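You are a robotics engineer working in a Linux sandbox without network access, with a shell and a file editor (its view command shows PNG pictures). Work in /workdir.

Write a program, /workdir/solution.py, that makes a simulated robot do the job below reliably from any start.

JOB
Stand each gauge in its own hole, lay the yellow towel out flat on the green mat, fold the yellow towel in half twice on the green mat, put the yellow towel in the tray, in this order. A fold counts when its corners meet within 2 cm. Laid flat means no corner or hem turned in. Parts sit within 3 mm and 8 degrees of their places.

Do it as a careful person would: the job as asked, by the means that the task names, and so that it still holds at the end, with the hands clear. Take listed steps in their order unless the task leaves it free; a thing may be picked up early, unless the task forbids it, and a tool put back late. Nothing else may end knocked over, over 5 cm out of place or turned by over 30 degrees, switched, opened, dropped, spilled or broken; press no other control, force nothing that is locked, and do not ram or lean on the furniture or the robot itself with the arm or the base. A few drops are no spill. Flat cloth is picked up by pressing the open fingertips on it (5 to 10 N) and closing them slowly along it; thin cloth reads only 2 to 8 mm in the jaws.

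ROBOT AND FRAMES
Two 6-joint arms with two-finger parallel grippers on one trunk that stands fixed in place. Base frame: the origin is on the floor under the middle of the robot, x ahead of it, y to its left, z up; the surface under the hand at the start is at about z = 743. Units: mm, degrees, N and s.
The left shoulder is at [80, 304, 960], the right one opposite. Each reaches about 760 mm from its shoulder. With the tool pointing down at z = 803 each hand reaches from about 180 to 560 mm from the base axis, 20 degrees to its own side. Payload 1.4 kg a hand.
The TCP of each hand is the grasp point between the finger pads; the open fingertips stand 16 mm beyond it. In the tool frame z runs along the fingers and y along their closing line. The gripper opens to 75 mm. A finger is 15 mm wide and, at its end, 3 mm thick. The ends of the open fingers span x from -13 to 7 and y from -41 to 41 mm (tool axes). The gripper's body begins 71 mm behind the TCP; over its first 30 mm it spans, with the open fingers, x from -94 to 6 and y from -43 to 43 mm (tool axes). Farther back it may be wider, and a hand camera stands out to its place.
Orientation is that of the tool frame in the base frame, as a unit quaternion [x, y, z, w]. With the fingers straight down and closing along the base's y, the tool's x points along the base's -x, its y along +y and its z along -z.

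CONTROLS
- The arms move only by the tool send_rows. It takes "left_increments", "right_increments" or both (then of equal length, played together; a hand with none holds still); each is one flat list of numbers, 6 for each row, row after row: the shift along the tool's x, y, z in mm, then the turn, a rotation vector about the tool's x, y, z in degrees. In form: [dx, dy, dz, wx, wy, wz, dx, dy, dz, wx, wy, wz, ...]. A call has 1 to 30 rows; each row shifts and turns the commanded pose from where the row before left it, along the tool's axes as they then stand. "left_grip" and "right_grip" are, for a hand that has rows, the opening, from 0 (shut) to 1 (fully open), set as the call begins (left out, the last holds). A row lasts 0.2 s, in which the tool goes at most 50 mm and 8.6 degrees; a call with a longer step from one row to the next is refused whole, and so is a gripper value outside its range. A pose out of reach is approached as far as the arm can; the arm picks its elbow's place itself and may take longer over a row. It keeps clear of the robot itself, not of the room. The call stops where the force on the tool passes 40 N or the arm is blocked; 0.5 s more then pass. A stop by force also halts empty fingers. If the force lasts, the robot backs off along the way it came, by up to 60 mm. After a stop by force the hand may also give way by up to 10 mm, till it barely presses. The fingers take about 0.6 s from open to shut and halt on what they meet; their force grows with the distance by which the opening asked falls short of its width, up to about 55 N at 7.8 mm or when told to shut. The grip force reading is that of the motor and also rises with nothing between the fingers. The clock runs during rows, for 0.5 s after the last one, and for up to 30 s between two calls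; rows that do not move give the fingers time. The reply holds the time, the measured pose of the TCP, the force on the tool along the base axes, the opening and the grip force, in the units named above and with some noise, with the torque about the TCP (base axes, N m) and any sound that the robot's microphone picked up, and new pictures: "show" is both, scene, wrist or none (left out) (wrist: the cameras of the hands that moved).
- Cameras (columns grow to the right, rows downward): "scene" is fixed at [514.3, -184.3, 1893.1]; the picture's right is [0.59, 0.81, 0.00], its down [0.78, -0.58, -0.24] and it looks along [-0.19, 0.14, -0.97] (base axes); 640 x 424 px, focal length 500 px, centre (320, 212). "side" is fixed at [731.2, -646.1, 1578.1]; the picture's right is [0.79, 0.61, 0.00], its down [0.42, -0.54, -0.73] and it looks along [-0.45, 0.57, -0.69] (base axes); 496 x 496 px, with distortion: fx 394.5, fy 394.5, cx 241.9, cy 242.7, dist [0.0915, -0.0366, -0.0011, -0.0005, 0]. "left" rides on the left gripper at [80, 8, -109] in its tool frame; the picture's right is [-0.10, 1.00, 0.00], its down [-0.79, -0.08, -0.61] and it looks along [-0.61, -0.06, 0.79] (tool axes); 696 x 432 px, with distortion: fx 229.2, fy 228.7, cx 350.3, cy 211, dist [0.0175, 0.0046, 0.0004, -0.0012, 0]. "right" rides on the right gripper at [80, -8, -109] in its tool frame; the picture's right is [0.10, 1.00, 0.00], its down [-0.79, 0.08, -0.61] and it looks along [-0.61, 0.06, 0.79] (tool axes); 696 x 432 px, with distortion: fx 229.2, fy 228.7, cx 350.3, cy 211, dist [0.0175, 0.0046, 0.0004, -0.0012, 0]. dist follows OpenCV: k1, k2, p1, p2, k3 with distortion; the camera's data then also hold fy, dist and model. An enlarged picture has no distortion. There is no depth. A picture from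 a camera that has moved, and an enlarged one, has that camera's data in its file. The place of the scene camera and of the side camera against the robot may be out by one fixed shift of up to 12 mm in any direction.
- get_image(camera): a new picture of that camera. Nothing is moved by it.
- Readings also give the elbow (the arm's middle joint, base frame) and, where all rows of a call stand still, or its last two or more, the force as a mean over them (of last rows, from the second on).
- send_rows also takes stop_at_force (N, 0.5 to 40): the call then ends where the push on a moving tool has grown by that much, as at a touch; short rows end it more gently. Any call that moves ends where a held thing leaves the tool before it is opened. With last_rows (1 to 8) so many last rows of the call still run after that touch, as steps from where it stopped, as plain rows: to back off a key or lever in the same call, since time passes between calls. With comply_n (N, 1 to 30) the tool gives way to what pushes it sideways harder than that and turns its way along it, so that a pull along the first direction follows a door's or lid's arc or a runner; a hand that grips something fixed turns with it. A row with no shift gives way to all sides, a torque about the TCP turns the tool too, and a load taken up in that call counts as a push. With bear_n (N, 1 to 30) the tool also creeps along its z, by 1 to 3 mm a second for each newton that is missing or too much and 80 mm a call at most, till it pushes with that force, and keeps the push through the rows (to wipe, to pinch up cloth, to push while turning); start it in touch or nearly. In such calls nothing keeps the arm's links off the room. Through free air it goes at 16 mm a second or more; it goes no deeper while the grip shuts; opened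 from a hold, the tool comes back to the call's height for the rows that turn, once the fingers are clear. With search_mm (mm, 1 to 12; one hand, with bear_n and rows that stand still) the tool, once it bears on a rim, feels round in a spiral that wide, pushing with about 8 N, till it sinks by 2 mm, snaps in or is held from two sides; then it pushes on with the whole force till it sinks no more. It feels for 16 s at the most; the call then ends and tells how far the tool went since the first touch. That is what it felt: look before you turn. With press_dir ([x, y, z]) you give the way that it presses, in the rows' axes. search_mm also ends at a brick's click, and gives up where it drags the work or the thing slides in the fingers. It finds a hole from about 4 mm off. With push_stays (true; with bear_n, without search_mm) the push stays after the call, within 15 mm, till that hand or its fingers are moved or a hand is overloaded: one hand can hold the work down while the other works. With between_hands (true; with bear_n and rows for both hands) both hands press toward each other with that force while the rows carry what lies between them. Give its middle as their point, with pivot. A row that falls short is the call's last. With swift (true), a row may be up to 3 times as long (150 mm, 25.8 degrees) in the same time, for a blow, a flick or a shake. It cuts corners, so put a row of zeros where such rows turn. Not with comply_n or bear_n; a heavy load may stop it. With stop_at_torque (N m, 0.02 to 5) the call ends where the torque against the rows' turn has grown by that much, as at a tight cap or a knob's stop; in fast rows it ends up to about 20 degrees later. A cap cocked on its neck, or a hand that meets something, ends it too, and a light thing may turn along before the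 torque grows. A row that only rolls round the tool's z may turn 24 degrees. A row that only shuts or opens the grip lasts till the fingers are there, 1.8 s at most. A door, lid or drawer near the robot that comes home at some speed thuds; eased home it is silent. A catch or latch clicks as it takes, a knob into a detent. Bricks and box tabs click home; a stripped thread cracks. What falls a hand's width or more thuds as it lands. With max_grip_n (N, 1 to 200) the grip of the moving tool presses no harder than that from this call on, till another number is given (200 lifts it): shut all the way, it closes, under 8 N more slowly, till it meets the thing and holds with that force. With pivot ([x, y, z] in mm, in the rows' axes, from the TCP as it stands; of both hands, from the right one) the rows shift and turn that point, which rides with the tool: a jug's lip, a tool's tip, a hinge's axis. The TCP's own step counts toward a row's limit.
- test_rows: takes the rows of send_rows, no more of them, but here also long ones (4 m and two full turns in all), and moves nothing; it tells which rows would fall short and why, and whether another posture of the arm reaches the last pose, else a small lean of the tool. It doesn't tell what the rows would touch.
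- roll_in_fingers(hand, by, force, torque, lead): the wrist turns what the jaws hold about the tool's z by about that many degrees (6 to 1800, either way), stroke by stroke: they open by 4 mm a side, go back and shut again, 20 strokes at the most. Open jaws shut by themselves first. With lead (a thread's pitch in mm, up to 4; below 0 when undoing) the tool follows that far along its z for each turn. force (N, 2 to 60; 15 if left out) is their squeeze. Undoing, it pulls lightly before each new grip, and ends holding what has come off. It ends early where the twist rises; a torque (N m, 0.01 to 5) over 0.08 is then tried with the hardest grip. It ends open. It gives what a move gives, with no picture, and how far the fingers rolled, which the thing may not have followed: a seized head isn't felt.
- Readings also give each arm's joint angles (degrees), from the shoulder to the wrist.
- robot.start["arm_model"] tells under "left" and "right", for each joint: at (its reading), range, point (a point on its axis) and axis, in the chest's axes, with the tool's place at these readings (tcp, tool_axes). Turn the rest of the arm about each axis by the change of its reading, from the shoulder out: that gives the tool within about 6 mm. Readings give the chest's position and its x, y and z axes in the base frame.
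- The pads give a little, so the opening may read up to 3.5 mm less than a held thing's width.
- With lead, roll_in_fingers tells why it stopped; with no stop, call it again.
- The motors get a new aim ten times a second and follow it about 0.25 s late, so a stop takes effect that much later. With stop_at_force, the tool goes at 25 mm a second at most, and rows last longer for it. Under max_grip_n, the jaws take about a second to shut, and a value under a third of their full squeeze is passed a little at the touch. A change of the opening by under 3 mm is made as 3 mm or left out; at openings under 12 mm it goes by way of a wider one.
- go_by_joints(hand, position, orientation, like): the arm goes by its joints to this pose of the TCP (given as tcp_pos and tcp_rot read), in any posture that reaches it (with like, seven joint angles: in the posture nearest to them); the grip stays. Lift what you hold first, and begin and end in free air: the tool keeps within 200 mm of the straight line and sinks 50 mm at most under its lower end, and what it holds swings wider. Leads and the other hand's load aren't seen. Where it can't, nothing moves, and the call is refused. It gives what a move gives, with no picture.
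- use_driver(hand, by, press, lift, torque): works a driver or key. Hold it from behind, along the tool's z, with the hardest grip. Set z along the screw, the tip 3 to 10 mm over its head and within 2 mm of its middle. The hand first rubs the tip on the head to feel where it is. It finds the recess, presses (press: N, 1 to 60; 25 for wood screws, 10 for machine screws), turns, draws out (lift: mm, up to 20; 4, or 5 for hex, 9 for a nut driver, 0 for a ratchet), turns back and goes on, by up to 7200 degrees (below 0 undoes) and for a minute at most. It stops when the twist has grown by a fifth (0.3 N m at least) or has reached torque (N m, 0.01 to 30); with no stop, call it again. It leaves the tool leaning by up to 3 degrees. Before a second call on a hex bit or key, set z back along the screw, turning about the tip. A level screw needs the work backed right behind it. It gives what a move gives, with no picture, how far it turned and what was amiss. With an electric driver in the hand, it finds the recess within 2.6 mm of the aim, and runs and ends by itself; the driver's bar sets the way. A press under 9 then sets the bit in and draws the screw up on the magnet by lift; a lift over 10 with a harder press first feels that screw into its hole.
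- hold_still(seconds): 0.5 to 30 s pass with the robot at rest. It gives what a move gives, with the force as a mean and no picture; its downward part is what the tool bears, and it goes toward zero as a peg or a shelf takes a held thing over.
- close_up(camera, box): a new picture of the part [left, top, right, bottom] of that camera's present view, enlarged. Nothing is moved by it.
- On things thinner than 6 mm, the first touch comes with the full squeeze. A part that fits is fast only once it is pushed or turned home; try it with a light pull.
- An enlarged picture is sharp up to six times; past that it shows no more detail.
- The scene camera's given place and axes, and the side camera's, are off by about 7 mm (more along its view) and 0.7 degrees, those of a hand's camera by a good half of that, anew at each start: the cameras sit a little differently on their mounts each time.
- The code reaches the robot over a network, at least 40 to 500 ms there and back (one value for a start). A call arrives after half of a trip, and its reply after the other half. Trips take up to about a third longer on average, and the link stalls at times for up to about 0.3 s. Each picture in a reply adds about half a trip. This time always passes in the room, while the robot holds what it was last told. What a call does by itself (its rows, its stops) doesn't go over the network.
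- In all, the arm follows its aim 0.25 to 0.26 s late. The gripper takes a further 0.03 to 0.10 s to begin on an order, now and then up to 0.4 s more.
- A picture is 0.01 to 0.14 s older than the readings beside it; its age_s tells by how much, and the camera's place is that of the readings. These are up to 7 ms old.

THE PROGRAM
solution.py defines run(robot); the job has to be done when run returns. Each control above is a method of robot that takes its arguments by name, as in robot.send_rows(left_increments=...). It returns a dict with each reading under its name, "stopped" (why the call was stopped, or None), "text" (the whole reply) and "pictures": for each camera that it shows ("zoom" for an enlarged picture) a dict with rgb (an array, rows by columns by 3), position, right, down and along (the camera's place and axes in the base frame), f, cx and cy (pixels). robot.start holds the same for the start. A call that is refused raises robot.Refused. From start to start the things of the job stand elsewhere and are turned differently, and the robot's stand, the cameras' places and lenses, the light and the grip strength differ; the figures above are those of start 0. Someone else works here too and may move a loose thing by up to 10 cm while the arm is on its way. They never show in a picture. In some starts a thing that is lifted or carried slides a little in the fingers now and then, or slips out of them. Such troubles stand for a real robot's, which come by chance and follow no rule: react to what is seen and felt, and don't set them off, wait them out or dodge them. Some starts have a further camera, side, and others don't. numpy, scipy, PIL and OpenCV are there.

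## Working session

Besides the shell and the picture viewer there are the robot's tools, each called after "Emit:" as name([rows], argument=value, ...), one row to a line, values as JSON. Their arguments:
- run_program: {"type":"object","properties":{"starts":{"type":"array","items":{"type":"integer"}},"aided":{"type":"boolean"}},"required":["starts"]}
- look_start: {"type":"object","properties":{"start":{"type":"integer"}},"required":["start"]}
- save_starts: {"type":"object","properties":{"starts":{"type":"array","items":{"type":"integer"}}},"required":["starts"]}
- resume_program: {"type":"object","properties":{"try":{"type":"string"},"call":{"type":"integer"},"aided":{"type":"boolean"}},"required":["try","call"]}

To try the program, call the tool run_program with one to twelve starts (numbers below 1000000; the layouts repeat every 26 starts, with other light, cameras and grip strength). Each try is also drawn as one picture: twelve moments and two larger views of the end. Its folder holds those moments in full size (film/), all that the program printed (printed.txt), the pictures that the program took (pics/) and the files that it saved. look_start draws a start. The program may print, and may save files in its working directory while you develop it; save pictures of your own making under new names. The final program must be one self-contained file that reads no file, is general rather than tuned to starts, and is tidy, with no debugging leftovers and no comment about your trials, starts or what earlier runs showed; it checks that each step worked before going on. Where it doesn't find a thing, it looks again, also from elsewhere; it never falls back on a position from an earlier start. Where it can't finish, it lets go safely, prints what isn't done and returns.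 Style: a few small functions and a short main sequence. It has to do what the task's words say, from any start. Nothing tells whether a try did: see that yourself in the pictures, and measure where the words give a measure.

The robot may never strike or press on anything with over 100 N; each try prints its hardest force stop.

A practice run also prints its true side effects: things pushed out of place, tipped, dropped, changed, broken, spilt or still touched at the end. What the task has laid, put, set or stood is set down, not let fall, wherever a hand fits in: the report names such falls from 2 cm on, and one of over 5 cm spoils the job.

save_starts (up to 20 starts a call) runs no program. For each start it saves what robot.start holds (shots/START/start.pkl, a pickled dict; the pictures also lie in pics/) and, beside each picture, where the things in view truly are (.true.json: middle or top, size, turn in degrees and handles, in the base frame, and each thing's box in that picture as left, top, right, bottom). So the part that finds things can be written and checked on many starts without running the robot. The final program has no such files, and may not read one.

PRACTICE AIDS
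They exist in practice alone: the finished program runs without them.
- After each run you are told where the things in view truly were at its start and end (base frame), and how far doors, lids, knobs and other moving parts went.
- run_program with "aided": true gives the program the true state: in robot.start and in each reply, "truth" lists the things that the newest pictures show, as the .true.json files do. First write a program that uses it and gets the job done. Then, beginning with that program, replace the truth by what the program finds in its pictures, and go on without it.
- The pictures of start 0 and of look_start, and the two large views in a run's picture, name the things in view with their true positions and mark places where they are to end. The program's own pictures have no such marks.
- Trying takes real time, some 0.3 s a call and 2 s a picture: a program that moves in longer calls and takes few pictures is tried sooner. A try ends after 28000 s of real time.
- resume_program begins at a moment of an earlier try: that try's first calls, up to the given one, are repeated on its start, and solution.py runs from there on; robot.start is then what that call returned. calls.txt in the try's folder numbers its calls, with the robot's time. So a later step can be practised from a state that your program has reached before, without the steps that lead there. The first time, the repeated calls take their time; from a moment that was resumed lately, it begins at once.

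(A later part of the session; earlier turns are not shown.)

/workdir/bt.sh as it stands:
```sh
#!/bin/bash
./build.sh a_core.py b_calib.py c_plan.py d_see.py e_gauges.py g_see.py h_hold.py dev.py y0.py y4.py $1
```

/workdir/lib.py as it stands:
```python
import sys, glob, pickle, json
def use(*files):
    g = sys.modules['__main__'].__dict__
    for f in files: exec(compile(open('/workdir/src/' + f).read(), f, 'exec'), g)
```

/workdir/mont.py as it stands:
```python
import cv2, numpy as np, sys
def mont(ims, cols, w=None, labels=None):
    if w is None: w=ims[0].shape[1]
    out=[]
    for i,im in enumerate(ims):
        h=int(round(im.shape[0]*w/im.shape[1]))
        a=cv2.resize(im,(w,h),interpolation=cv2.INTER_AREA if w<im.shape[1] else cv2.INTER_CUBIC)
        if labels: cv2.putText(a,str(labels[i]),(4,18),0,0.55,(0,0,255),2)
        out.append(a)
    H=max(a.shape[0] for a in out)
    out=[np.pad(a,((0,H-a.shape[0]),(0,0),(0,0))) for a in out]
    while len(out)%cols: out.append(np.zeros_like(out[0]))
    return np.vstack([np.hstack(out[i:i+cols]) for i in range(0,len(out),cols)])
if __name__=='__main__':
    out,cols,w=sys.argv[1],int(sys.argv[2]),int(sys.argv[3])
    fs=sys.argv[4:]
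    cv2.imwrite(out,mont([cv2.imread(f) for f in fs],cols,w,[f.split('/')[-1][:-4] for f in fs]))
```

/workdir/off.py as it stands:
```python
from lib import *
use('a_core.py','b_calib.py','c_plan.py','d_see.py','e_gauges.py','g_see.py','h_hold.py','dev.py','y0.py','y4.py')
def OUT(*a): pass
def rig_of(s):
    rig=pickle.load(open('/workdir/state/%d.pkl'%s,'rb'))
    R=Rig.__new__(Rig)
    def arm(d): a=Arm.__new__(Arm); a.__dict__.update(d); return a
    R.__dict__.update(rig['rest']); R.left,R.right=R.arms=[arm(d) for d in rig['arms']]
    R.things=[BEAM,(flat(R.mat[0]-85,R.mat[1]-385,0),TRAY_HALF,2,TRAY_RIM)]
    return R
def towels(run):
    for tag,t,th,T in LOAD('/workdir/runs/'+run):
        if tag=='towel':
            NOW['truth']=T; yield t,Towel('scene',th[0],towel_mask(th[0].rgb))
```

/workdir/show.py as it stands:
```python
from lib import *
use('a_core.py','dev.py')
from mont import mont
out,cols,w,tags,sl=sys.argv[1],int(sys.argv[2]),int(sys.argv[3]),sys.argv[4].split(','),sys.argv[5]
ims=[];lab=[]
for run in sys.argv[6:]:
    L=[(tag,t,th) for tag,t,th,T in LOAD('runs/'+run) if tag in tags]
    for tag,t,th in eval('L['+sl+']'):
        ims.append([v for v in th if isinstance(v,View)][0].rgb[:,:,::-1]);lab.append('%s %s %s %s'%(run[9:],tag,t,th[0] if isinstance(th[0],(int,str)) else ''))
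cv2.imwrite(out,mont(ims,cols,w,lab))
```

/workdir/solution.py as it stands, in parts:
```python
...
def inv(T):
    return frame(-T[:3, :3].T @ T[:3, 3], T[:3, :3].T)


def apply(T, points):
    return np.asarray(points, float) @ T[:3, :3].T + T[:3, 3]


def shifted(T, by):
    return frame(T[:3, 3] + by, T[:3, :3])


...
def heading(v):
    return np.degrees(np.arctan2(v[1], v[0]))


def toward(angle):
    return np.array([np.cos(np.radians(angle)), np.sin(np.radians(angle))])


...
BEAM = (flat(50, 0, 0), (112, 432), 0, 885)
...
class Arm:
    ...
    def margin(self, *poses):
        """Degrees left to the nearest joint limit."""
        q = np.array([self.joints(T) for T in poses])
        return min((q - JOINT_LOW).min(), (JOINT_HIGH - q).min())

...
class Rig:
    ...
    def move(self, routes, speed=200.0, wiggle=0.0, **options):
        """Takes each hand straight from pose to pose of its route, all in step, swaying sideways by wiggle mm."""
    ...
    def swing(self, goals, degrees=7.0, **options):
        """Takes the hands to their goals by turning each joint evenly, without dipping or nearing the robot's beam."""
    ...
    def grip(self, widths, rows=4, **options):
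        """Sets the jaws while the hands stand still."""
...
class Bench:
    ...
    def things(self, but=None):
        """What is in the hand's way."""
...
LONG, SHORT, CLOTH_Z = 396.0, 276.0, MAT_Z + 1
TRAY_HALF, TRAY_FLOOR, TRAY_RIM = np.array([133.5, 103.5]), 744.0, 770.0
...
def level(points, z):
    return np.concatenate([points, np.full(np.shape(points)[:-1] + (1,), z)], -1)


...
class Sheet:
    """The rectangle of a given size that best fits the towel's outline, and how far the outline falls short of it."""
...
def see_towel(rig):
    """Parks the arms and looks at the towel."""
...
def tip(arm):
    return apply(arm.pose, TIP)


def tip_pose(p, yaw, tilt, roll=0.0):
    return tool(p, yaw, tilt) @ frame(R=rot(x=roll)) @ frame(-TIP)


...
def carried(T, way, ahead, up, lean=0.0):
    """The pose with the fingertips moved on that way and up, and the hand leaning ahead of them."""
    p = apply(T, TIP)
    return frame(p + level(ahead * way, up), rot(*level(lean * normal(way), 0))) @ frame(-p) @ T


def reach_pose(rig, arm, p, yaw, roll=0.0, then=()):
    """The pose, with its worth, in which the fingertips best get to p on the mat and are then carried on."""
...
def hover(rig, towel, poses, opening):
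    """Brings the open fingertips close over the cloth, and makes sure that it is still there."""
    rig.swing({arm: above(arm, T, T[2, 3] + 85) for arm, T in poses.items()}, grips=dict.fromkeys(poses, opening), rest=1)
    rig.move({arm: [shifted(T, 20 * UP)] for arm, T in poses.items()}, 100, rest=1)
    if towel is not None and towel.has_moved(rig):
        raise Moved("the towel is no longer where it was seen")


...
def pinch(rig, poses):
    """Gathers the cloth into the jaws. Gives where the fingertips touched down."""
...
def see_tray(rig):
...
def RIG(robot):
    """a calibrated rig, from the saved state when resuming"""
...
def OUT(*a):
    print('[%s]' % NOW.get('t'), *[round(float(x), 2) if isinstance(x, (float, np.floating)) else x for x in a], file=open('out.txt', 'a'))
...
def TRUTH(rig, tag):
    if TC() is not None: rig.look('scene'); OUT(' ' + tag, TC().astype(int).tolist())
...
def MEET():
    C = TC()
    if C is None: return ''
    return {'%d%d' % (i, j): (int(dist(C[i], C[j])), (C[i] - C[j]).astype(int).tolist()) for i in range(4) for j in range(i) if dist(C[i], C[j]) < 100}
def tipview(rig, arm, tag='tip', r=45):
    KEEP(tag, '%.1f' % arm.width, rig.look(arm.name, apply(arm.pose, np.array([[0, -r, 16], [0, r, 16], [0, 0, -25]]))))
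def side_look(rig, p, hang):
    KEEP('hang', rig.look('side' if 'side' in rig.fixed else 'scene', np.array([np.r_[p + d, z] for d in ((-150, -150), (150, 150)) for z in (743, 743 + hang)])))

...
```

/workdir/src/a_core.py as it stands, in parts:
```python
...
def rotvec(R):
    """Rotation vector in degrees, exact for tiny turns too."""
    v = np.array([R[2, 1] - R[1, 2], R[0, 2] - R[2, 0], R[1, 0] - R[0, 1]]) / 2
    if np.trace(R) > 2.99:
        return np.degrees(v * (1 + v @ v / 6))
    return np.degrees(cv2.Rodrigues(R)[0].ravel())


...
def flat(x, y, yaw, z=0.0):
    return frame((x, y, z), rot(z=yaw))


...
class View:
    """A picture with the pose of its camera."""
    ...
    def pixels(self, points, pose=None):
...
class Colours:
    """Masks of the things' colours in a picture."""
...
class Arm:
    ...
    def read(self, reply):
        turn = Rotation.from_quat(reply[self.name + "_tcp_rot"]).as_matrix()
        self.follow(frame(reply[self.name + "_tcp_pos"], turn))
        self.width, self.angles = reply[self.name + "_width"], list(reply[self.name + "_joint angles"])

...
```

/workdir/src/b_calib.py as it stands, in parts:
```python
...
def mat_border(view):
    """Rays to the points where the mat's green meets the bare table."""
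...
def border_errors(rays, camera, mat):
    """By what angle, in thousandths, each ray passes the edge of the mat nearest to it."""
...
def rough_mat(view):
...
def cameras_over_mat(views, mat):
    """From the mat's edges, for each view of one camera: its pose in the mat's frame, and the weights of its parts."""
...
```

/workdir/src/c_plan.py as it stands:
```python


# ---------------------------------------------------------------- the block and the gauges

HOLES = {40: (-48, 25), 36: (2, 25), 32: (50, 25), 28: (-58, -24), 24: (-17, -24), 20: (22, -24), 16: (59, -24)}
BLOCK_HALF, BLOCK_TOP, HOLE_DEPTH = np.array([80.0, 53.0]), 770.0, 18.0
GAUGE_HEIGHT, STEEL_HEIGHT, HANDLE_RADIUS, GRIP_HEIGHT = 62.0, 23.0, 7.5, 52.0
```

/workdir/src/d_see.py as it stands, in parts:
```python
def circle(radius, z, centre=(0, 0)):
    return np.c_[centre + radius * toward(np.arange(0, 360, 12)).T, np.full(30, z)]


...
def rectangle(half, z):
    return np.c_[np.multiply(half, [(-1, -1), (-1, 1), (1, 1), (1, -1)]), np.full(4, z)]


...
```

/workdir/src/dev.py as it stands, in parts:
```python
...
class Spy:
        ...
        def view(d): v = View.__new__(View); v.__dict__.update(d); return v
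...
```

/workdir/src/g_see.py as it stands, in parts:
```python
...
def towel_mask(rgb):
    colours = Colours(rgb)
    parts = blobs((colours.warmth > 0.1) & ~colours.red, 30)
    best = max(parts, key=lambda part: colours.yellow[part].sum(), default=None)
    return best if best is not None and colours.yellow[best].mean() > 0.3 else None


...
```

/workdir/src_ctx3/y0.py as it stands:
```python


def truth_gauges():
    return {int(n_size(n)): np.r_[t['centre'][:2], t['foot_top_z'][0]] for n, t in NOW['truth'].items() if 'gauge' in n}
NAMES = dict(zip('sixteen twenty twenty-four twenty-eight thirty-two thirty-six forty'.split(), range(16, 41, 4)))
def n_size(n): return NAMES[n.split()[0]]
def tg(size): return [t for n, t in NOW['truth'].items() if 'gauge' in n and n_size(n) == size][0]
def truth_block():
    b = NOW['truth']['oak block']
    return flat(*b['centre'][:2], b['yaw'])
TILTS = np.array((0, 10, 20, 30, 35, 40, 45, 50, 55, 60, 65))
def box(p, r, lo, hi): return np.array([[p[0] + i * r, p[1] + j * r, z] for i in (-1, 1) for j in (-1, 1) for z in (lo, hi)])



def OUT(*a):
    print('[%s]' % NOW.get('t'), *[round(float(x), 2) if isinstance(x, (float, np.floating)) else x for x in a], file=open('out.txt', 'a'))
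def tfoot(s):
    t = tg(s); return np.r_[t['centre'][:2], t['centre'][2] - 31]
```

View /workdir/v/a.jpg

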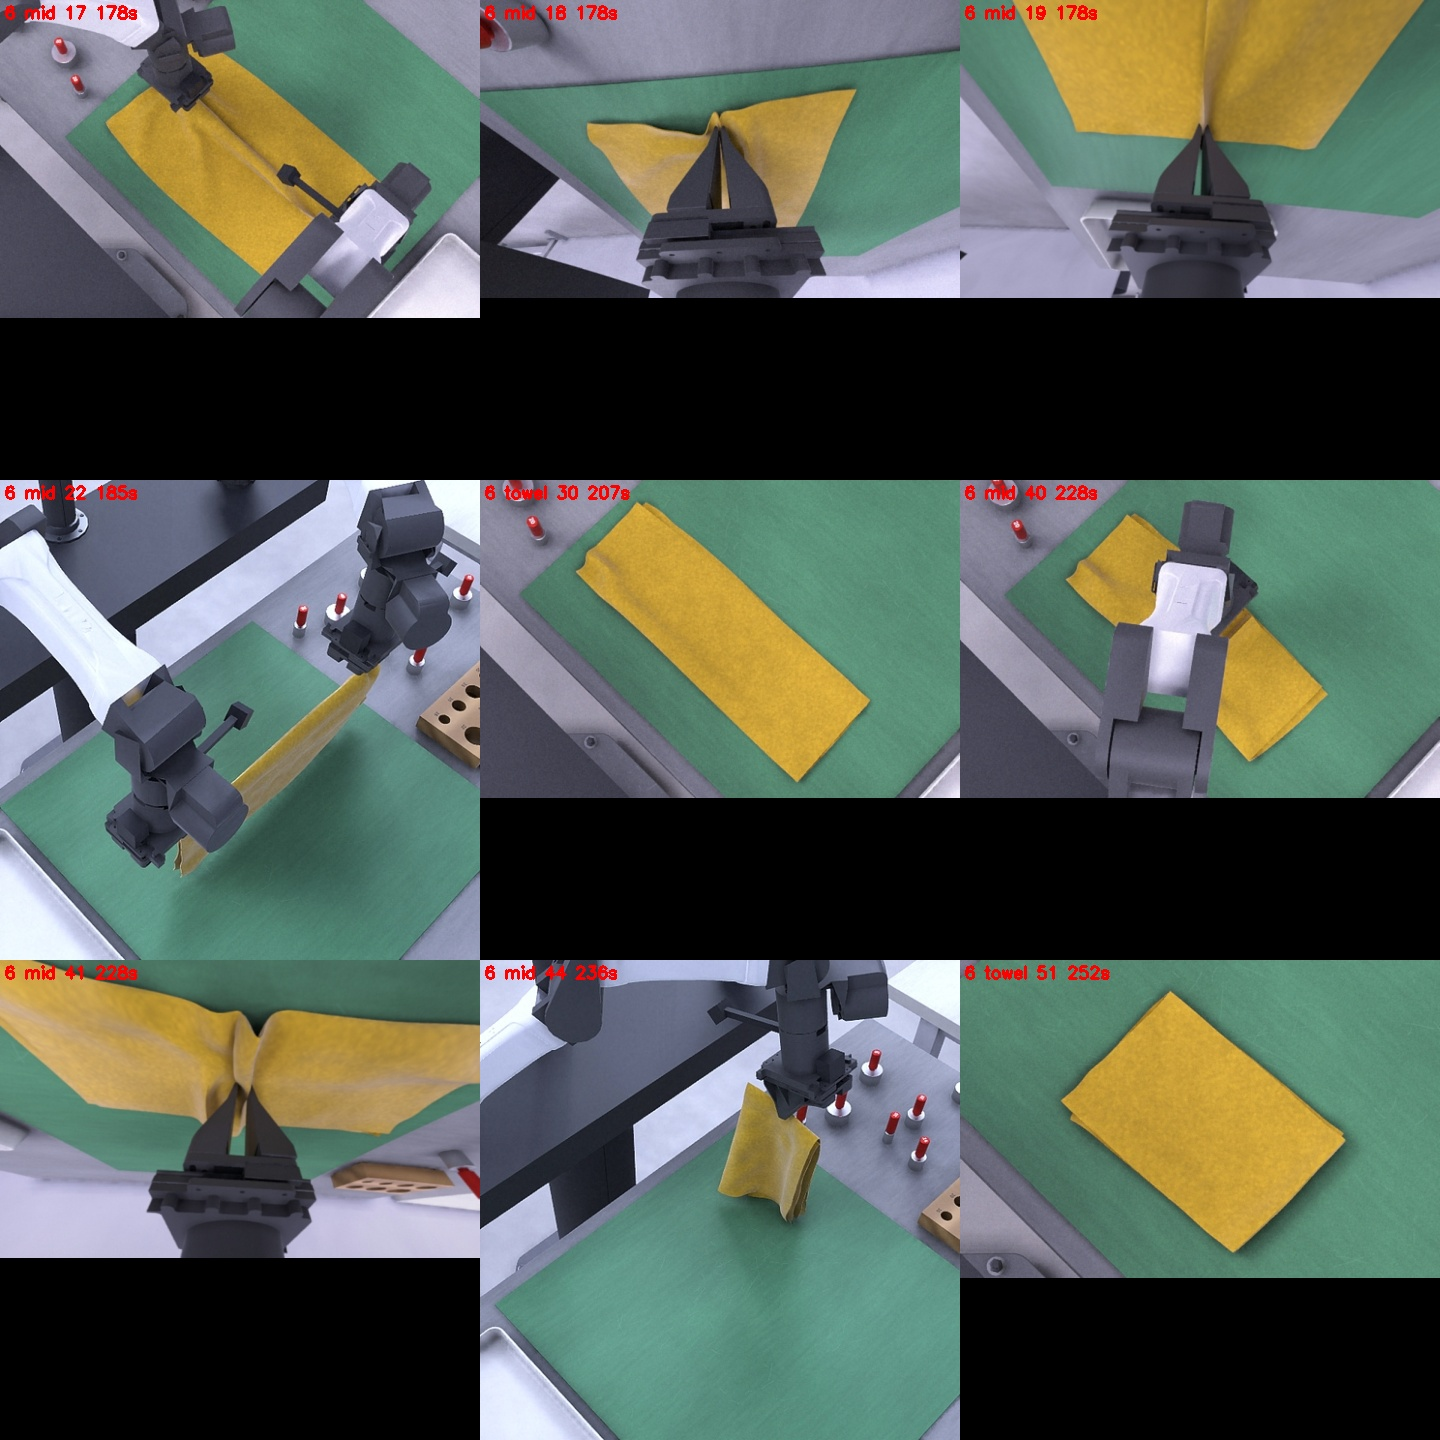

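```bash
cd /workdir; cat > src/z10.py <<'E'

def put_in_tray(rig, tray, towel, inward, length, opening, beyond):
    arm, sheet, hang = rig.right, Sheet(towel, (SHORT / 2, LONG / 2)), length - (opening - beyond) * 0.8
    hem = towel.hem(sheet.middle, -inward)
    worth, T, side = max(((*reach_pose(rig, arm, hem + (opening / 2 - beyond) * inward, heading(inward) + 90 * way, 3.0 * way), way) for way in (1, -1)), key=first)
    hover(rig, towel, {arm: T}, opening)
    pinch(rig, {arm: T}); TRUTH(rig, 'pinched'); tipview(rig, arm, 'fold', r=60)
    rig.move({arm: [shifted(T, level(ahead * inward, up)) for ahead, up in ((0, 15), (30, 80), (hang * 0.7, hang), (hang, hang + 70))]}, 100, rest=4)
    TRUTH(rig, 'hanging'); OUT(arm.width, tip(arm)); side_look(rig, tip(arm)[:2], 250)
    room = 264 if length > 150 else 204
    end = hang - length / 2 + 10
    path = [(17 - room / 2, hang + 70, 0), (17 - room / 2, hang + 15, 0), (35 - room / 2, hang - 8, 0), (60 - room / 2, hang - 25, 0), (end - hang / 2 + 15, hang / 2, LEAN / 2), (end, 14, LEAN)]
    plans = []
    for turn, tilt in product((0, 180) if length > 150 else (90, -90), range(0, 40, 10)):
        way = toward(heading(tray[:, 0]) + turn)
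        U = tip_pose(level(tray[:2, 3], TRAY_FLOOR), heading(way) + 180 + 90 * side, tilt)
        poses = [carried(U, way, *step) for step in path]
        plans.append((min(arm.margin(*poses), 8) - tilt / 10, poses, way))
    worth, poses, way = max(plans, key=first)
    OUT('TRAY', worth, way, side, arm.width)
    rig.swing({arm: poses[0]}, degrees=4)
    rig.move({arm: poses[1:2]}, 60, rest=3)
    TRUTH(rig, 'over')
    rig.move({arm: poses[2:]}, 70)
    TRUTH(rig, 'laid'); side_look(rig, tray[:2, 3], 60)
    rig.grip({arm: 24}, 2)
    rig.move({arm: [carried(poses[-1], way, ahead, up) for ahead, up in ((opening / 2, 2), (opening / 2 + 8, 70))]}, 60, rest=0)
    towel = see_towel(rig)
    OUT('END', MEET(), 'in tray', apply(inv(tray), level(towel.rim, 0)).min(0), apply(inv(tray), level(towel.rim, 0)).max(0))

LEAN = 20
def main(robot):
    rig = RIG(robot); rig.things = [BEAM]
    tray = see_tray(rig); rig.things.append((tray, TRAY_HALF, 2, TRAY_RIM))
    towel = see_towel(rig); sheet = Sheet(towel, (SHORT / 2, LONG / 2))
    side, opening, beyond = VARIANT
    put_in_tray(rig, tray, towel, {'spine': sheet.axes[1], 'open': -sheet.axes[1], 'side': sheet.axes[0]}[side], SHORT / 2 if side == 'side' else LONG / 2, opening, beyond)
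E
./bt.sh z10.py; echo "VARIANT='spine',44,10" >> solution.py
```

```text
(no output)
```

Emit:
resume_program(try="050_start6", call=117, aided=true)

```text
start 6: the program ran to its end; ended at 271 s after 15 calls; force stops 0; side effects: shop towel on the floor; picture: runs/051_start6/film.png
truly, at the start (base frame, mm): oak block middle [615.0, 263.0, 755.0], turned -90.0 degrees; sixteen millimetre gauge middle [431.0, 281.0, 771.0], turned 95.0 degrees; twenty millimetre gauge middle [317.0, 196.0, 771.0], turned -107.0 degrees; twenty-four millimetre gauge middle [493.0, 272.0, 771.0], turned -29.0 degrees; twenty-eight millimetre gauge middle [437.0, 342.0, 771.0], turned 105.0 degrees; thirty-two millimetre gauge middle [457.0, 448.0, 771.0], turned -61.0 degrees; thirty-six millimetre gauge middle [323.0, 372.0, 771.0], turned 26.0 degrees; forty millimetre gauge middle [342.0, 262.0, 771.0], turned -32.0 degrees; yellow towel middle [394.0, -228.0, 760.0], its own corners [[396.0, -276.0, 744.0], [481.0, -288.0, 772.0], [519.0, -178.0, 744.0], [282.0, -127.0, 744.0]], 32% lying open; green mat top [505.0, -100.0, 743.0], turned -90.0 degrees; tray top [420.0, -485.0, 744.0], turned -90.0 degrees
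truly, at the end (base frame, mm): oak block middle [615.0, 263.0, 755.0], turned -90.0 degrees; sixteen millimetre gauge middle [431.0, 281.0, 771.0], turned 95.0 degrees; twenty millimetre gauge middle [317.0, 196.0, 771.0], turned -107.0 degrees; twenty-four millimetre gauge middle [493.0, 272.0, 771.0], turned -29.0 degrees; twenty-eight millimetre gauge middle [437.0, 342.0, 771.0], turned 105.0 degrees; thirty-two millimetre gauge middle [457.0, 448.0, 771.0], turned -61.0 degrees; thirty-six millimetre gauge middle [323.0, 372.0, 771.0], turned 26.0 degrees; forty millimetre gauge middle [342.0, 262.0, 771.0], turned -32.0 degrees; yellow towel middle [182.0, -545.0, 17.0], its own corners [[213.0, -546.0, 1.0], [202.0, -553.0, 1.0], [319.0, -521.0, 6.0], [220.0, -548.0, 1.0]], 25% lying open; green mat top [505.0, -100.0, 743.0], turned -90.0 degrees; tray top [420.0, -485.0, 744.0], turned -90.0 degrees; tray middle [420.0, -485.0, 755.0], turned -90.0 degrees
CRASH Failed('the fingers missed the towel') [('main', 1973), ('put_in_tray', 1943), ('pinch', 1467)]
real 49 cpu 2
```

```bash
cd /workdir; tail -8 runs/050_start6/calls.txt | cut -c1-100; cut -c1-260 runs/051_start6/out.txt
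```

```text
115 236.6 s close_up
116 243.1 s send_rows
117 243.5 s get_image
118 245.1 s send_rows
119 248.4 s send_rows
120 252.5 s send_rows
121 252.9 s close_up
122 253.4 s close_up
[1 0s] tray 0.59 [ 417.2 -489.6] 0.0
[7 253s] TOWEL 0.28 0.07 [[186, -558, 785], [178, -556, 795], [203, -553, 792], [196, -551, 788]] [12, 25, 8, 12]
[15 271s]  pinch right 0.0 [ 0.3 -0.2] [ 0.8  1.6 -1. ] tilt 3
```

Emit:
resume_program(try="050_start6", call=122, aided=true)

```text
start 6: the program ran to its end; ended at 321 s after 33 calls; force stops 0; side effects: none; picture: runs/052_start6/film.png
truly, at the start (base frame, mm): oak block middle [615.0, 263.0, 755.0], turned -90.0 degrees; sixteen millimetre gauge middle [431.0, 281.0, 771.0], turned 95.0 degrees; twenty millimetre gauge middle [317.0, 196.0, 771.0], turned -107.0 degrees; twenty-four millimetre gauge middle [493.0, 272.0, 771.0], turned -29.0 degrees; twenty-eight millimetre gauge middle [437.0, 342.0, 771.0], turned 105.0 degrees; thirty-two millimetre gauge middle [457.0, 448.0, 771.0], turned -61.0 degrees; thirty-six millimetre gauge middle [323.0, 372.0, 771.0], turned 26.0 degrees; forty millimetre gauge middle [342.0, 262.0, 771.0], turned -32.0 degrees; yellow towel middle [394.0, -228.0, 760.0], its own corners [[396.0, -276.0, 744.0], [481.0, -288.0, 772.0], [519.0, -178.0, 744.0], [282.0, -127.0, 744.0]], 32% lying open; green mat top [505.0, -100.0, 743.0], turned -90.0 degrees; tray top [420.0, -485.0, 744.0], turned -90.0 degrees
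truly, at the end (base frame, mm): oak block middle [615.0, 263.0, 755.0], turned -90.0 degrees; sixteen millimetre gauge middle [431.0, 281.0, 771.0], turned 95.0 degrees; twenty millimetre gauge middle [317.0, 196.0, 771.0], turned -107.0 degrees; twenty-four millimetre gauge middle [493.0, 272.0, 771.0], turned -29.0 degrees; twenty-eight millimetre gauge middle [437.0, 342.0, 771.0], turned 105.0 degrees; thirty-two millimetre gauge middle [457.0, 448.0, 771.0], turned -61.0 degrees; thirty-six millimetre gauge middle [323.0, 372.0, 771.0], turned 26.0 degrees; forty millimetre gauge middle [342.0, 262.0, 771.0], turned -32.0 degrees; yellow towel middle [441.0, -491.0, 748.0], its own corners [[348.0, -423.0, 747.0], [356.0, -424.0, 745.0], [352.0, -423.0, 757.0], [345.0, -434.0, 756.0]], 26% lying open; green mat top [505.0, -100.0, 743.0], turned -90.0 degrees; tray top [426.0, -482.0, 744.0], turned -89.0 degrees; tray middle [426.0, -482.0, 755.0], turned -89.0 degrees
real 141 cpu 2
```

```bash
cd /workdir; cut -c1-260 runs/052_start6/out.txt; ./bt.sh z10.py; echo "VARIANT='side',60,6" >> solution.py
```

```text
[1 0s] tray 0.56 [ 417.2 -487.6] 0.0
[6 258s] TOWEL 0.26 0.27 [[443, 15, 746], [440, 7, 744], [445, 17, 757], [443, 18, 754]] [8, 17, 3, 8]
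[14 277s]  pinch right 15.2 [-1.3 -0.4] [-1.3  6.2 -0.6] tilt 3
[15 277s]  pinched [[443, 14, 746], [441, 6, 744], [445, 10, 756], [442, 12, 755]]
[18 283s]  hanging [[487, 43, 744], [484, 37, 744], [483, 62, 753], [482, 48, 750]]
[18 283s] 4.0 [415.7  29.9 910. ]
[19 283s] TRAY -17.47 [1. 0.] -1 4.0
[23 298s]  over [[315, -427, 745], [318, -430, 749], [289, -426, 761], [289, -437, 751]]
[24 305s] astray right [-15.7  85.5  11.5  98.1  -5.2 106.3] [  0.5  -5.9  17.2 -16.6  -4.7  -1.5]
[25 305s]  laid [[347, -424, 747], [355, -425, 745], [352, -424, 757], [345, -435, 756]]
[33 320s] TOWEL 0.26 0.26 [[348, -423, 747], [356, -424, 745], [352, -423, 757], [345, -434, 756]] [8, 12, 13, 14]
[33 320s] END {'10': (8, [8, -1, -2]), '20': (10, [4, 0, 10]), '21': (12, [-4, 1, 12]), '30': (14, [-3, -11, 9]), '31': (18, [-11, -10, 11]), '32': (13, [-7, -11, -1])} in tray [-75.5 -84.3   0. ] [133.7  61.1   0. ]
```

Emit:
resume_program(try="050_start6", call=122, aided=true)

```text
start 6: the program ran to its end; ended at 313 s after 31 calls; force stops 0; side effects: none; picture: runs/053_start6/film.png
truly, at the start (base frame, mm): oak block middle [615.0, 263.0, 755.0], turned -90.0 degrees; sixteen millimetre gauge middle [431.0, 281.0, 771.0], turned 95.0 degrees; twenty millimetre gauge middle [317.0, 196.0, 771.0], turned -107.0 degrees; twenty-four millimetre gauge middle [493.0, 272.0, 771.0], turned -29.0 degrees; twenty-eight millimetre gauge middle [437.0, 342.0, 771.0], turned 105.0 degrees; thirty-two millimetre gauge middle [457.0, 448.0, 771.0], turned -61.0 degrees; thirty-six millimetre gauge middle [323.0, 372.0, 771.0], turned 26.0 degrees; forty millimetre gauge middle [342.0, 262.0, 771.0], turned -32.0 degrees; yellow towel middle [394.0,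 -228.0, 760.0], its own corners [[396.0, -276.0, 744.0], [481.0, -288.0, 772.0], [519.0, -178.0, 744.0], [282.0, -127.0, 744.0]], 32% lying open; green mat top [505.0, -100.0, 743.0], turned -90.0 degrees; tray top [420.0, -485.0, 744.0], turned -90.0 degrees
truly, at the end (base frame, mm): oak block middle [615.0, 263.0, 755.0], turned -90.0 degrees; sixteen millimetre gauge middle [431.0, 281.0, 771.0], turned 95.0 degrees; twenty millimetre gauge middle [317.0, 196.0, 771.0], turned -107.0 degrees; twenty-four millimetre gauge middle [493.0, 272.0, 771.0], turned -29.0 degrees; twenty-eight millimetre gauge middle [437.0, 342.0, 771.0], turned 105.0 degrees; thirty-two millimetre gauge middle [457.0, 448.0, 771.0], turned -61.0 degrees; thirty-six millimetre gauge middle [323.0, 372.0, 771.0], turned 26.0 degrees; forty millimetre gauge middle [342.0, 262.0, 771.0], turned -32.0 degrees; yellow towel middle [410.0, -466.0, 755.0], its own corners [[499.0, -421.0, 745.0], [490.0, -430.0, 745.0], [518.0, -518.0, 750.0], [463.0, -549.0, 755.0]], 27% lying open; green mat top [505.0, -100.0, 743.0], turned -90.0 degrees; tray top [420.0, -485.0, 744.0], turned -90.0 degrees; tray middle [420.0, -485.0, 755.0], turned -90.0 degrees
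real 126 cpu 1
```

```bash
cd /workdir; cut -c1-260 runs/053_start6/out.txt; python3 show.py v/a.jpg 4 380 fold,hang,towel 1: 052_start6 053_start6
```

```text
[1 0s] tray 0.56 [ 417.2 -487.6] 0.0
[6 258s] TOWEL 0.26 0.27 [[443, 15, 746], [440, 7, 744], [445, 17, 757], [443, 18, 754]] [8, 17, 3, 8]
[15 283s]  pinch right 11.0 [-1.9 -1.3] [ 9.1 -0.5 -0.1] tilt 3
[16 283s]  pinched [[433, 16, 746], [435, 8, 744], [436, 15, 755], [432, 18, 755]]
[19 288s]  hanging [[429, -13, 791], [436, -26, 775], [435, 7, 819], [436, -3, 797]]
[19 288s] 10.5 [431.8 -78.2 907.3]
[20 288s] TRAY 7.0 [0. 1.] 1 10.5
[23 298s]  over [[500, -423, 746], [490, -431, 745], [507, -568, 774], [471, -576, 745]]
[25 303s]  laid [[499, -422, 747], [490, -431, 745], [518, -522, 749], [459, -549, 755]]
[31 312s] TOWEL 0.26 0.27 [[499, -421, 745], [490, -430, 745], [518, -518, 750], [463, -549, 755]] [12, 92, 63, 133]
[31 312s] END {'10': (12, [-9, -9, 0]), '20': (98, [19, -97, 5]), '21': (92, [28, -88, 5]), '32': (63, [-55, -31, 5])} in tray [-107.3  -81.3    0. ] [104.6 122.8   0. ]
```

View /workdir/v/a.jpg

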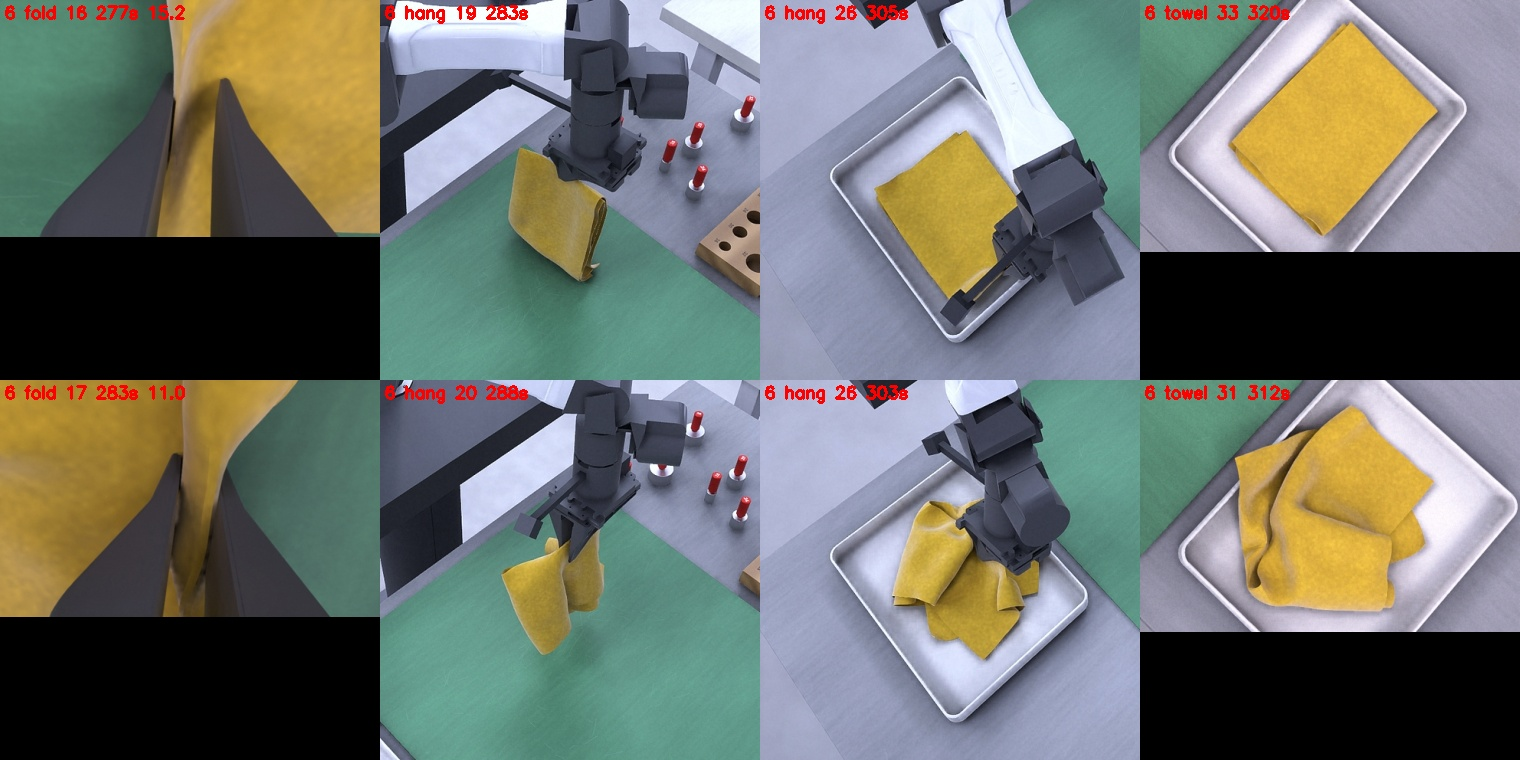

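```bash
cd /workdir; grep -h STOPPED runs/04[4-8]*/printed.txt | cut -c1-330 | sed 's/^\[[^]]*\]//' | sed -E 's/row [0-9]+/row N/' | sort | uniq -c | sort -rn | head -8; grep -B4 -A2 "the held" runs/048_start{1,3}/out.txt | cut -c1-230; sed -n 24,30p runs/048_start1/calls.txt; ls runs/048_start1/pics | head -40 | tr '\n' ' '
```

```text
      2  STOPPED stopped in row N (right hand): the held thing left the tool; the commanded pose is now the measured one
      1  STOPPED stopped in row N (left hand): the arm was blocked; the commanded pose is now the measured one
runs/048_start1/out.txt-[70 133s] TOWEL 0.39 0.4 [[358, 126, 744], [405, 82, 745], [382, -227, 769], [421, -61, 745]] [64, 310, 172, 197]
runs/048_start1/out.txt-[70 133s] PAIR 3.33 ['c0:44', 'c2:28'] 1 corners [('c0:65', np.float64(-3.8)), ('c3:93', np.float64(0.2)), ('c3:92', np.float64(-4.5)), ('c2:13', np.float64(-4.5)), ('c3:71', np.float64(-2.0)), ('c1:38', np
runs/048_start1/out.txt-[78 152s]  pinch left 2.4 [ 0.2 -0.6] [-2.4 -5.8 -1.4] tilt 3
runs/048_start1/out.txt-[78 152s]  pinch right 0.7 [-1.1 -0.1] [ 0.2 -8.1 -0.8] tilt 3
runs/048_start1/out.txt:[79 155s] TROUBLE stopped in row 4 (right hand): the held thing left the tool; the commanded pose 
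runs/048_start1/out.txt-[86 163s] TOWEL 0.42 0.42 [[360, 129, 744], [432, 118, 744], [377, -230, 757], [421, -61, 745]] [72, 352, 175, 199]
runs/048_start1/out.txt-[86 163s] PAIR 3.54 ['c0:51', 'c2:20'] -1 corners [('c0:59', np.float64(-4.1)), ('c2:5', np.float64(-7.7)), ('c3:70', np.float64(-2.8)), ('c1:37', np.float64(-5.0)), ('c1:59', np.float64(-5.1)), ('c0:31', n
--
runs/048_start3/out.txt-[42 81s] TOWEL 0.41 0.42 [[376, 78, 744], [528, 119, 746], [345, -22, 744], [424, -189, 760]] [157, 231, 185, 271]
runs/048_start3/out.txt-[42 81s] PAIR 3.41 ['c1:24', 'c3:18'] 1 corners [('c0:4', np.float64(-1.8)), ('c2:24', np.float64(1.7)), ('c3:31', np.float64(-2.7)), ('c3:37', np.float64(-3.9)), ('c1:22', np.float64(-7.7)), ('c1:36', np.f
runs/048_start3/out.txt-[50 102s]  pinch left 2.9 [-1.   2.1] [-1.4 -5.6  0.3] tilt 5
runs/048_start3/out.txt-[50 102s]  pinch right 10.2 [-1.2 -1.9] [-0.   1.8 -1.2] tilt 3
runs/048_start3/out.txt:[55 113s] TROUBLE stopped in row 4 (right hand): the held thing left the tool; the commanded pose 
runs/048_start3/out.txt-[65 139s] TOWEL 0.27 0.29 [[438, 65, 744], [443, 208, 744], [432, -3, 744], [442, -148, 744]] [143, 211, 145, 213]
runs/048_start3/out.txt-[65 139s] PAIR 3.62 ['c1:12', 'c3:12'] 1 corners [('c3:73', np.float64(-6.8)), ('c3:25', np.float64(-7.1)), ('c3:33', np.float64(-4.4)), ('c1:20', np.float64(-4.8)), ('c1:15', np.float64(-3.7))]
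24 31.6 s close_up
25 38.4 s send_rows
26 40.5 s send_rows
27 40.6 s close_up
28 41.9 s send_rows
29 43.4 s send_rows
30 48.9 s send_rows
000_left.json 000_left.png 000_right.json 000_right.png 000_scene.json 000_scene.png 000_side.json 000_side.png 005_left.json 005_left.png 006_right.json 006_right.png 008_left.json 008_left.png 009_right.json 009_right.png 012_left.json 012_left.png 013_right.json 013_right.png 015_left.json 015_left.png 016_right.json 016_right.png 019_left.json 019_left.png 020_right.json 020_right.png 023_scene.json 023_scene.png 024_side.json 024_side.png 025_scene.json 025_scene.png 027_zoom.json 027_zoom.png 028_zoom.json 028_zoom.png 032_zoom.json 032_zoom.png 
```

```bash
cd /workdir; cat > t60.py <<'E'
exec(open('off.py').read())
from mont import mont
ims=[]
for f in ('028_zoom','032_zoom'):
    rgb=cv2.imread('runs/048_start1/pics/%s.png'%f)[:,:,::-1]; c=Colours(rgb); o=rgb[:,:,::-1].copy(); o[c.yellow&~ndimage.binary_erosion(c.yellow)]=(0,0,255); ims.append(o)
cv2.imwrite('v/a.jpg',mont(ims,2,420,['a','b']))
E
python3 t60.py; sed -n 1,75p src/d_see.py | head -5; grep -n "def things" -A8 src/e_gauges.py; grep -n "def above" -A8 src/e_gauges.py; grep -n "def survey" -A32 src/e_gauges.py; grep -n "def let_go" -A14 src/e_gauges.py
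```

```text
def circle(radius, z, centre=(0, 0)):
    return np.c_[centre + radius * toward(np.arange(0, 360, 12)).T, np.full(30, z)]

20:    def things(self, but=None):
21-        """What is in the hand's way."""
22-        things = [(flat(0, 0, 0), (2000, 2000), 0, TABLE_Z - 5), (self.block, BLOCK_HALF, 0, BLOCK_TOP), BEAM[:2] + (10, 892)]
23-        for size, G in self.others(but):
24-            for z, radius in ((0, size / 2), (STEEL_HEIGHT, size / 2), (GAUGE_HEIGHT, HANDLE_RADIUS)):
25-                p = apply(G, z * UP)
26-                things.append((flat(p[0], p[1], 0), (0, 0), radius, p[2] + radius * np.hypot(*G[2, :2])))
27-        return things
28-
174:def above(arm, T, z):
175-    """The pose over T at this height, drawn back as far as the arm's reach demands."""
176-    back = -np.r_[toward(arm.bearing(T[:3, 3])), 0]
177-    poses = [shifted(T, (z - T[2, 3]) * UP + by * back) for by in range(0, 30, 4)]
178-    return max(poses, key=lambda T: min(arm.margin(T), 8))
179-
180-
181-def off_table(T):
182-    """The pose drawn back along the fingers till their tips are clear of the table."""
141:def survey(rig):
142-    """Looks over the bench from one place after another till the block and all the gauges are found."""
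143-    bench, arm, odd = Bench(), rig.left, []
144-    near, middle = rig.mat[0] - MAT_HALF, rig.mat[1] + 430
145-    for k, (x, y, z, yaw, tilt) in enumerate(((80, 0, 1010, 0, 0), (190, 0, 1000, 0, 20), (130, -130, 980, 35, 15),
146-                                              (130, 100, 980, -30, 15), (250, -20, 960, 0, 35), (50, -60, 960, 20, 0))):
147-        rig.swing({arm: arm.upright((near + x, middle + y, z), yaw, tilt)}, grips={arm: 75})
148-        view = rig.look("left")
149-        KEEP('survey', view)
150-        if bench.block is None:
151-            bench.block = find_block(rig, view)
152-        if bench.block is not None:
153-            odd = find_gauges(rig, view, bench) + odd
154-        while k >= 2 and odd and len(bench.gauges) < len(HOLES):
155-            p = odd.pop()
156-            odd = [other for other in odd if dist(other, p) > 25]
157-            G = find_fallen(rig, bench, p)
158-            if G is not None:
159-                missing = [size for size in HOLES if size not in bench.gauges]
160-                bench.gauges[min(missing, key=lambda size: abs(TABLE_Z + size / 2 - G[2, 3]))] = G
161-        if len(bench.gauges) == len(HOLES):
162-            break
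163-    if bench.block is None:
164-        raise Failed("the block was not found")
165-    return bench
166-
167-
168-# ---------------------------------------------------------------- planning the hand's poses
169-
170-SIGHT = np.array([(80 * t, 8 * t, -109 * t, 8) for t in np.arange(0.2, 0.9, 0.1)])
171-TIP_CORNERS = np.array([(x, y, 16) for x in (-13, 7) for y in (-18, 18)])
172-
173-
301:def let_go(rig):
302-    """Opens the fingers and draws the hand up."""
303-    arm = rig.left
304-    rig.grip({arm: 32}, 1)
305-    arm.held, arm.load = None, 0.0
306-    rig.move({arm: [above(arm, arm.pose, max(arm.at[2] + 30, 875))]}, 150, rest=0)
307-
308-
309-def see_held(arm, view, hiding):
310-    """Corrects the pose of the gauge in the hand, which may have slid or turned about the pads."""
311-    G, hiding = arm.pose @ arm.held, hiding + finger_bodies(arm)
312-    found, share = fit_gauge(view, [G], (0.7, 0.7, 1.5, 0.2, 0.2), hiding)
313-    if share < 0.6:
314-        slides = [arm.pose @ twist([x, 0, z, 0, turn, 0]) @ arm.held for x in (-6, 0, 6) for z in (-6, 0, 6)
315-                  for turn in range(-15, 16, 5)]
```

View /workdir/v/a.jpg

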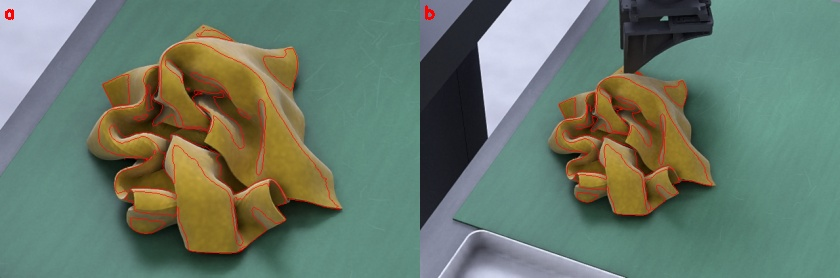

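```bash
cd /workdir; cat > t60.py <<'E'
exec(open('off.py').read())
from mont import mont
ims=[]
for run,k in (('048_start1',0),('048_start1',3),('048_start9',0),('048_start11',0)):
    t,towel=list(towels(run))[k]
    rgb=towel.view.rgb; c=Colours(rgb); m=towel_mask(rgb); o=rgb[:,:,::-1].copy(); o[m&~ndimage.binary_erosion(m,iterations=2)]=(0,0,255); ims.append(o)
    for f in (c.warmth,c.redness): ims.append(cv2.applyColorMap(np.uint8(np.clip(f*500+100,0,255)),cv2.COLORMAP_TURBO))
cv2.imwrite('v/a.jpg',mont(ims,6,300,['']*12))
E
python3 t60.py
```

```text
(no output)
```

View /workdir/v/a.jpg

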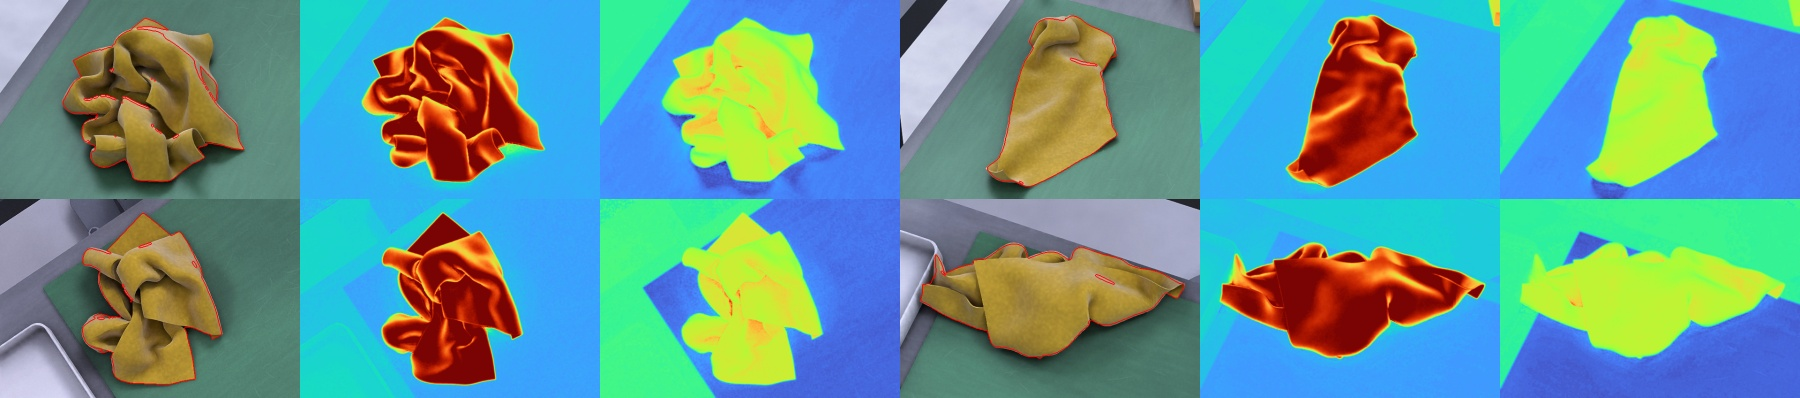

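```bash
cd /workdir; cat > t61.py <<'E'
exec(open('off.py').read())
from mont import mont
def pic(f):
    d=json.load(open(f[:-4]+'.json')); d['rgb']=cv2.imread(f)[:,:,::-1].copy(); return d
ims=[];lab=[]
run=sys.argv[1]
mat=rough_mat(View(pic('runs/%s/pics/000_scene.png'%run))); print(mat)
for name in ('left','right'):
    fs=sorted(glob.glob('runs/%s/pics/*_%s.png'%(run,name)))[1:6]
    views=[View(pic(f)) for f in fs]
    for v,(pose,w) in zip(views,cameras_over_mat(views,mat)):
        rays=mat_border(v); cam=flat(*mat)@pose; e=border_errors(rays,cam,mat)
        o=v.rgb[:,:,::-1].copy(); px=v.pixels(apply(v.pose,rays*100))
        for p,k in zip(px,e): cv2.circle(o,tuple(np.int32(p)),2,(255,0,0) if abs(k)<3 else (0,0,255),-1)
        ims.append(o); lab.append('%d %d %.2f'%(w.any(),len(e),np.mean(np.abs(e)<3)))
        x=inv(v.read)@cam; print(name,lab[-1],x[:3,3],rotvec(x[:3,:3]))
cv2.imwrite('v/a.jpg',mont(ims,5,380,lab))
E
python3 t61.py 048_start8
```

```text
[522.7 -81.6  -0.3]
left 1 178 0.99 [-2.7 20.4 28.7] [ 4.1 -1.2 -0.6]
left 1 147 1.00 [-7.6  6.4 34.8] [ 4.2 -1.5 -0.7]
left 0 212 1.00 [31.4 12.1 22.2] [ 0.6 -3.6 -2.2]
left 0 182 1.00 [24.7 20.9 19.8] [ 2.8 -2.7 -1.4]
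left 0 275 1.00 [-28.7  17.7  14.8] [3.2 0.7 1.6]
right 1 214 1.00 [-38.3  -3.1  -2.3] [ 1.3  0.9 -2.5]
right 1 171 1.00 [-38.5  -2.5  -4.6] [ 1.3  0.4 -2.5]
right 0 289 0.99 [-18.8 -22.7 -18.2] [ 0.7  1.8 -1.9]
right 1 265 1.00 [-27.5 -20.  -14.3] [ 1.3  1.2 -2.1]
right 0 253 1.00 [-33.6  14.5  14.6] [ 0.3  0.7 -2.9]
```

View /workdir/v/a.jpg

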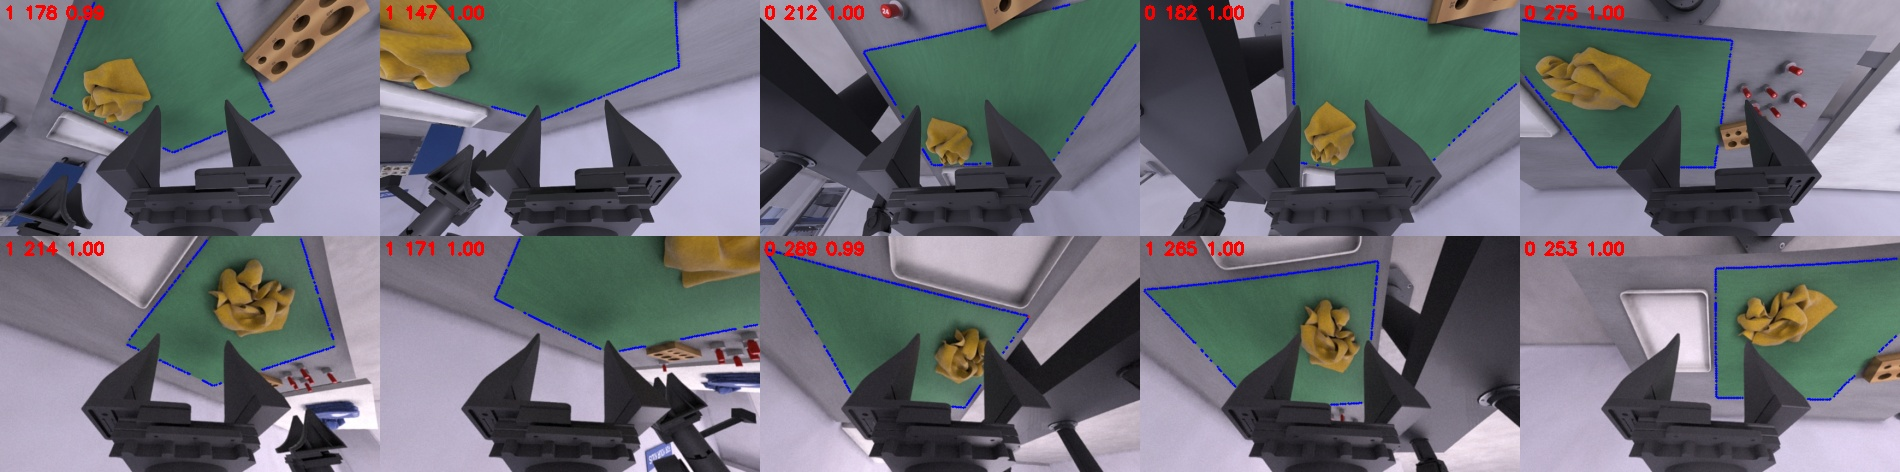

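```bash
cd /workdir; cat > t62.py <<'E'
exec(open('off.py').read())
for s in range(26):
    T={t['name']:t for f in glob.glob('shots/%d/pics/*.true.json'%s) for t in json.load(open(f))}
    m=T['green mat']; m=np.array(m.get('top',m.get('centre'))); b=T['oak block']; c=apply(flat(*b['centre'][:2],b['yaw']),rectangle(BLOCK_HALF,0))
    k=c[:,1].argmin(); tw=np.array(T['yellow towel']['centre'])
    print(s,m[:2],'block y-min rel mat %.0f at x %.0f (x %.0f..%.0f)'%(c[k,1]-m[1],c[k,0],c[:,0].min(),c[:,0].max()),'heap',(tw-m)[:2],tw[0],'centre' in T['tray'])
E
python3 t62.py
```

```text
Traceback (most recent call last):
  File "/workdir/t62.py", line 3, in <module>
    T={t['name']:t for f in glob.glob('shots/%d/pics/*.true.json'%s) for t in json.load(open(f))}
       ~^^^^^^^^
TypeError: string indices must be integers, not 'str'
```

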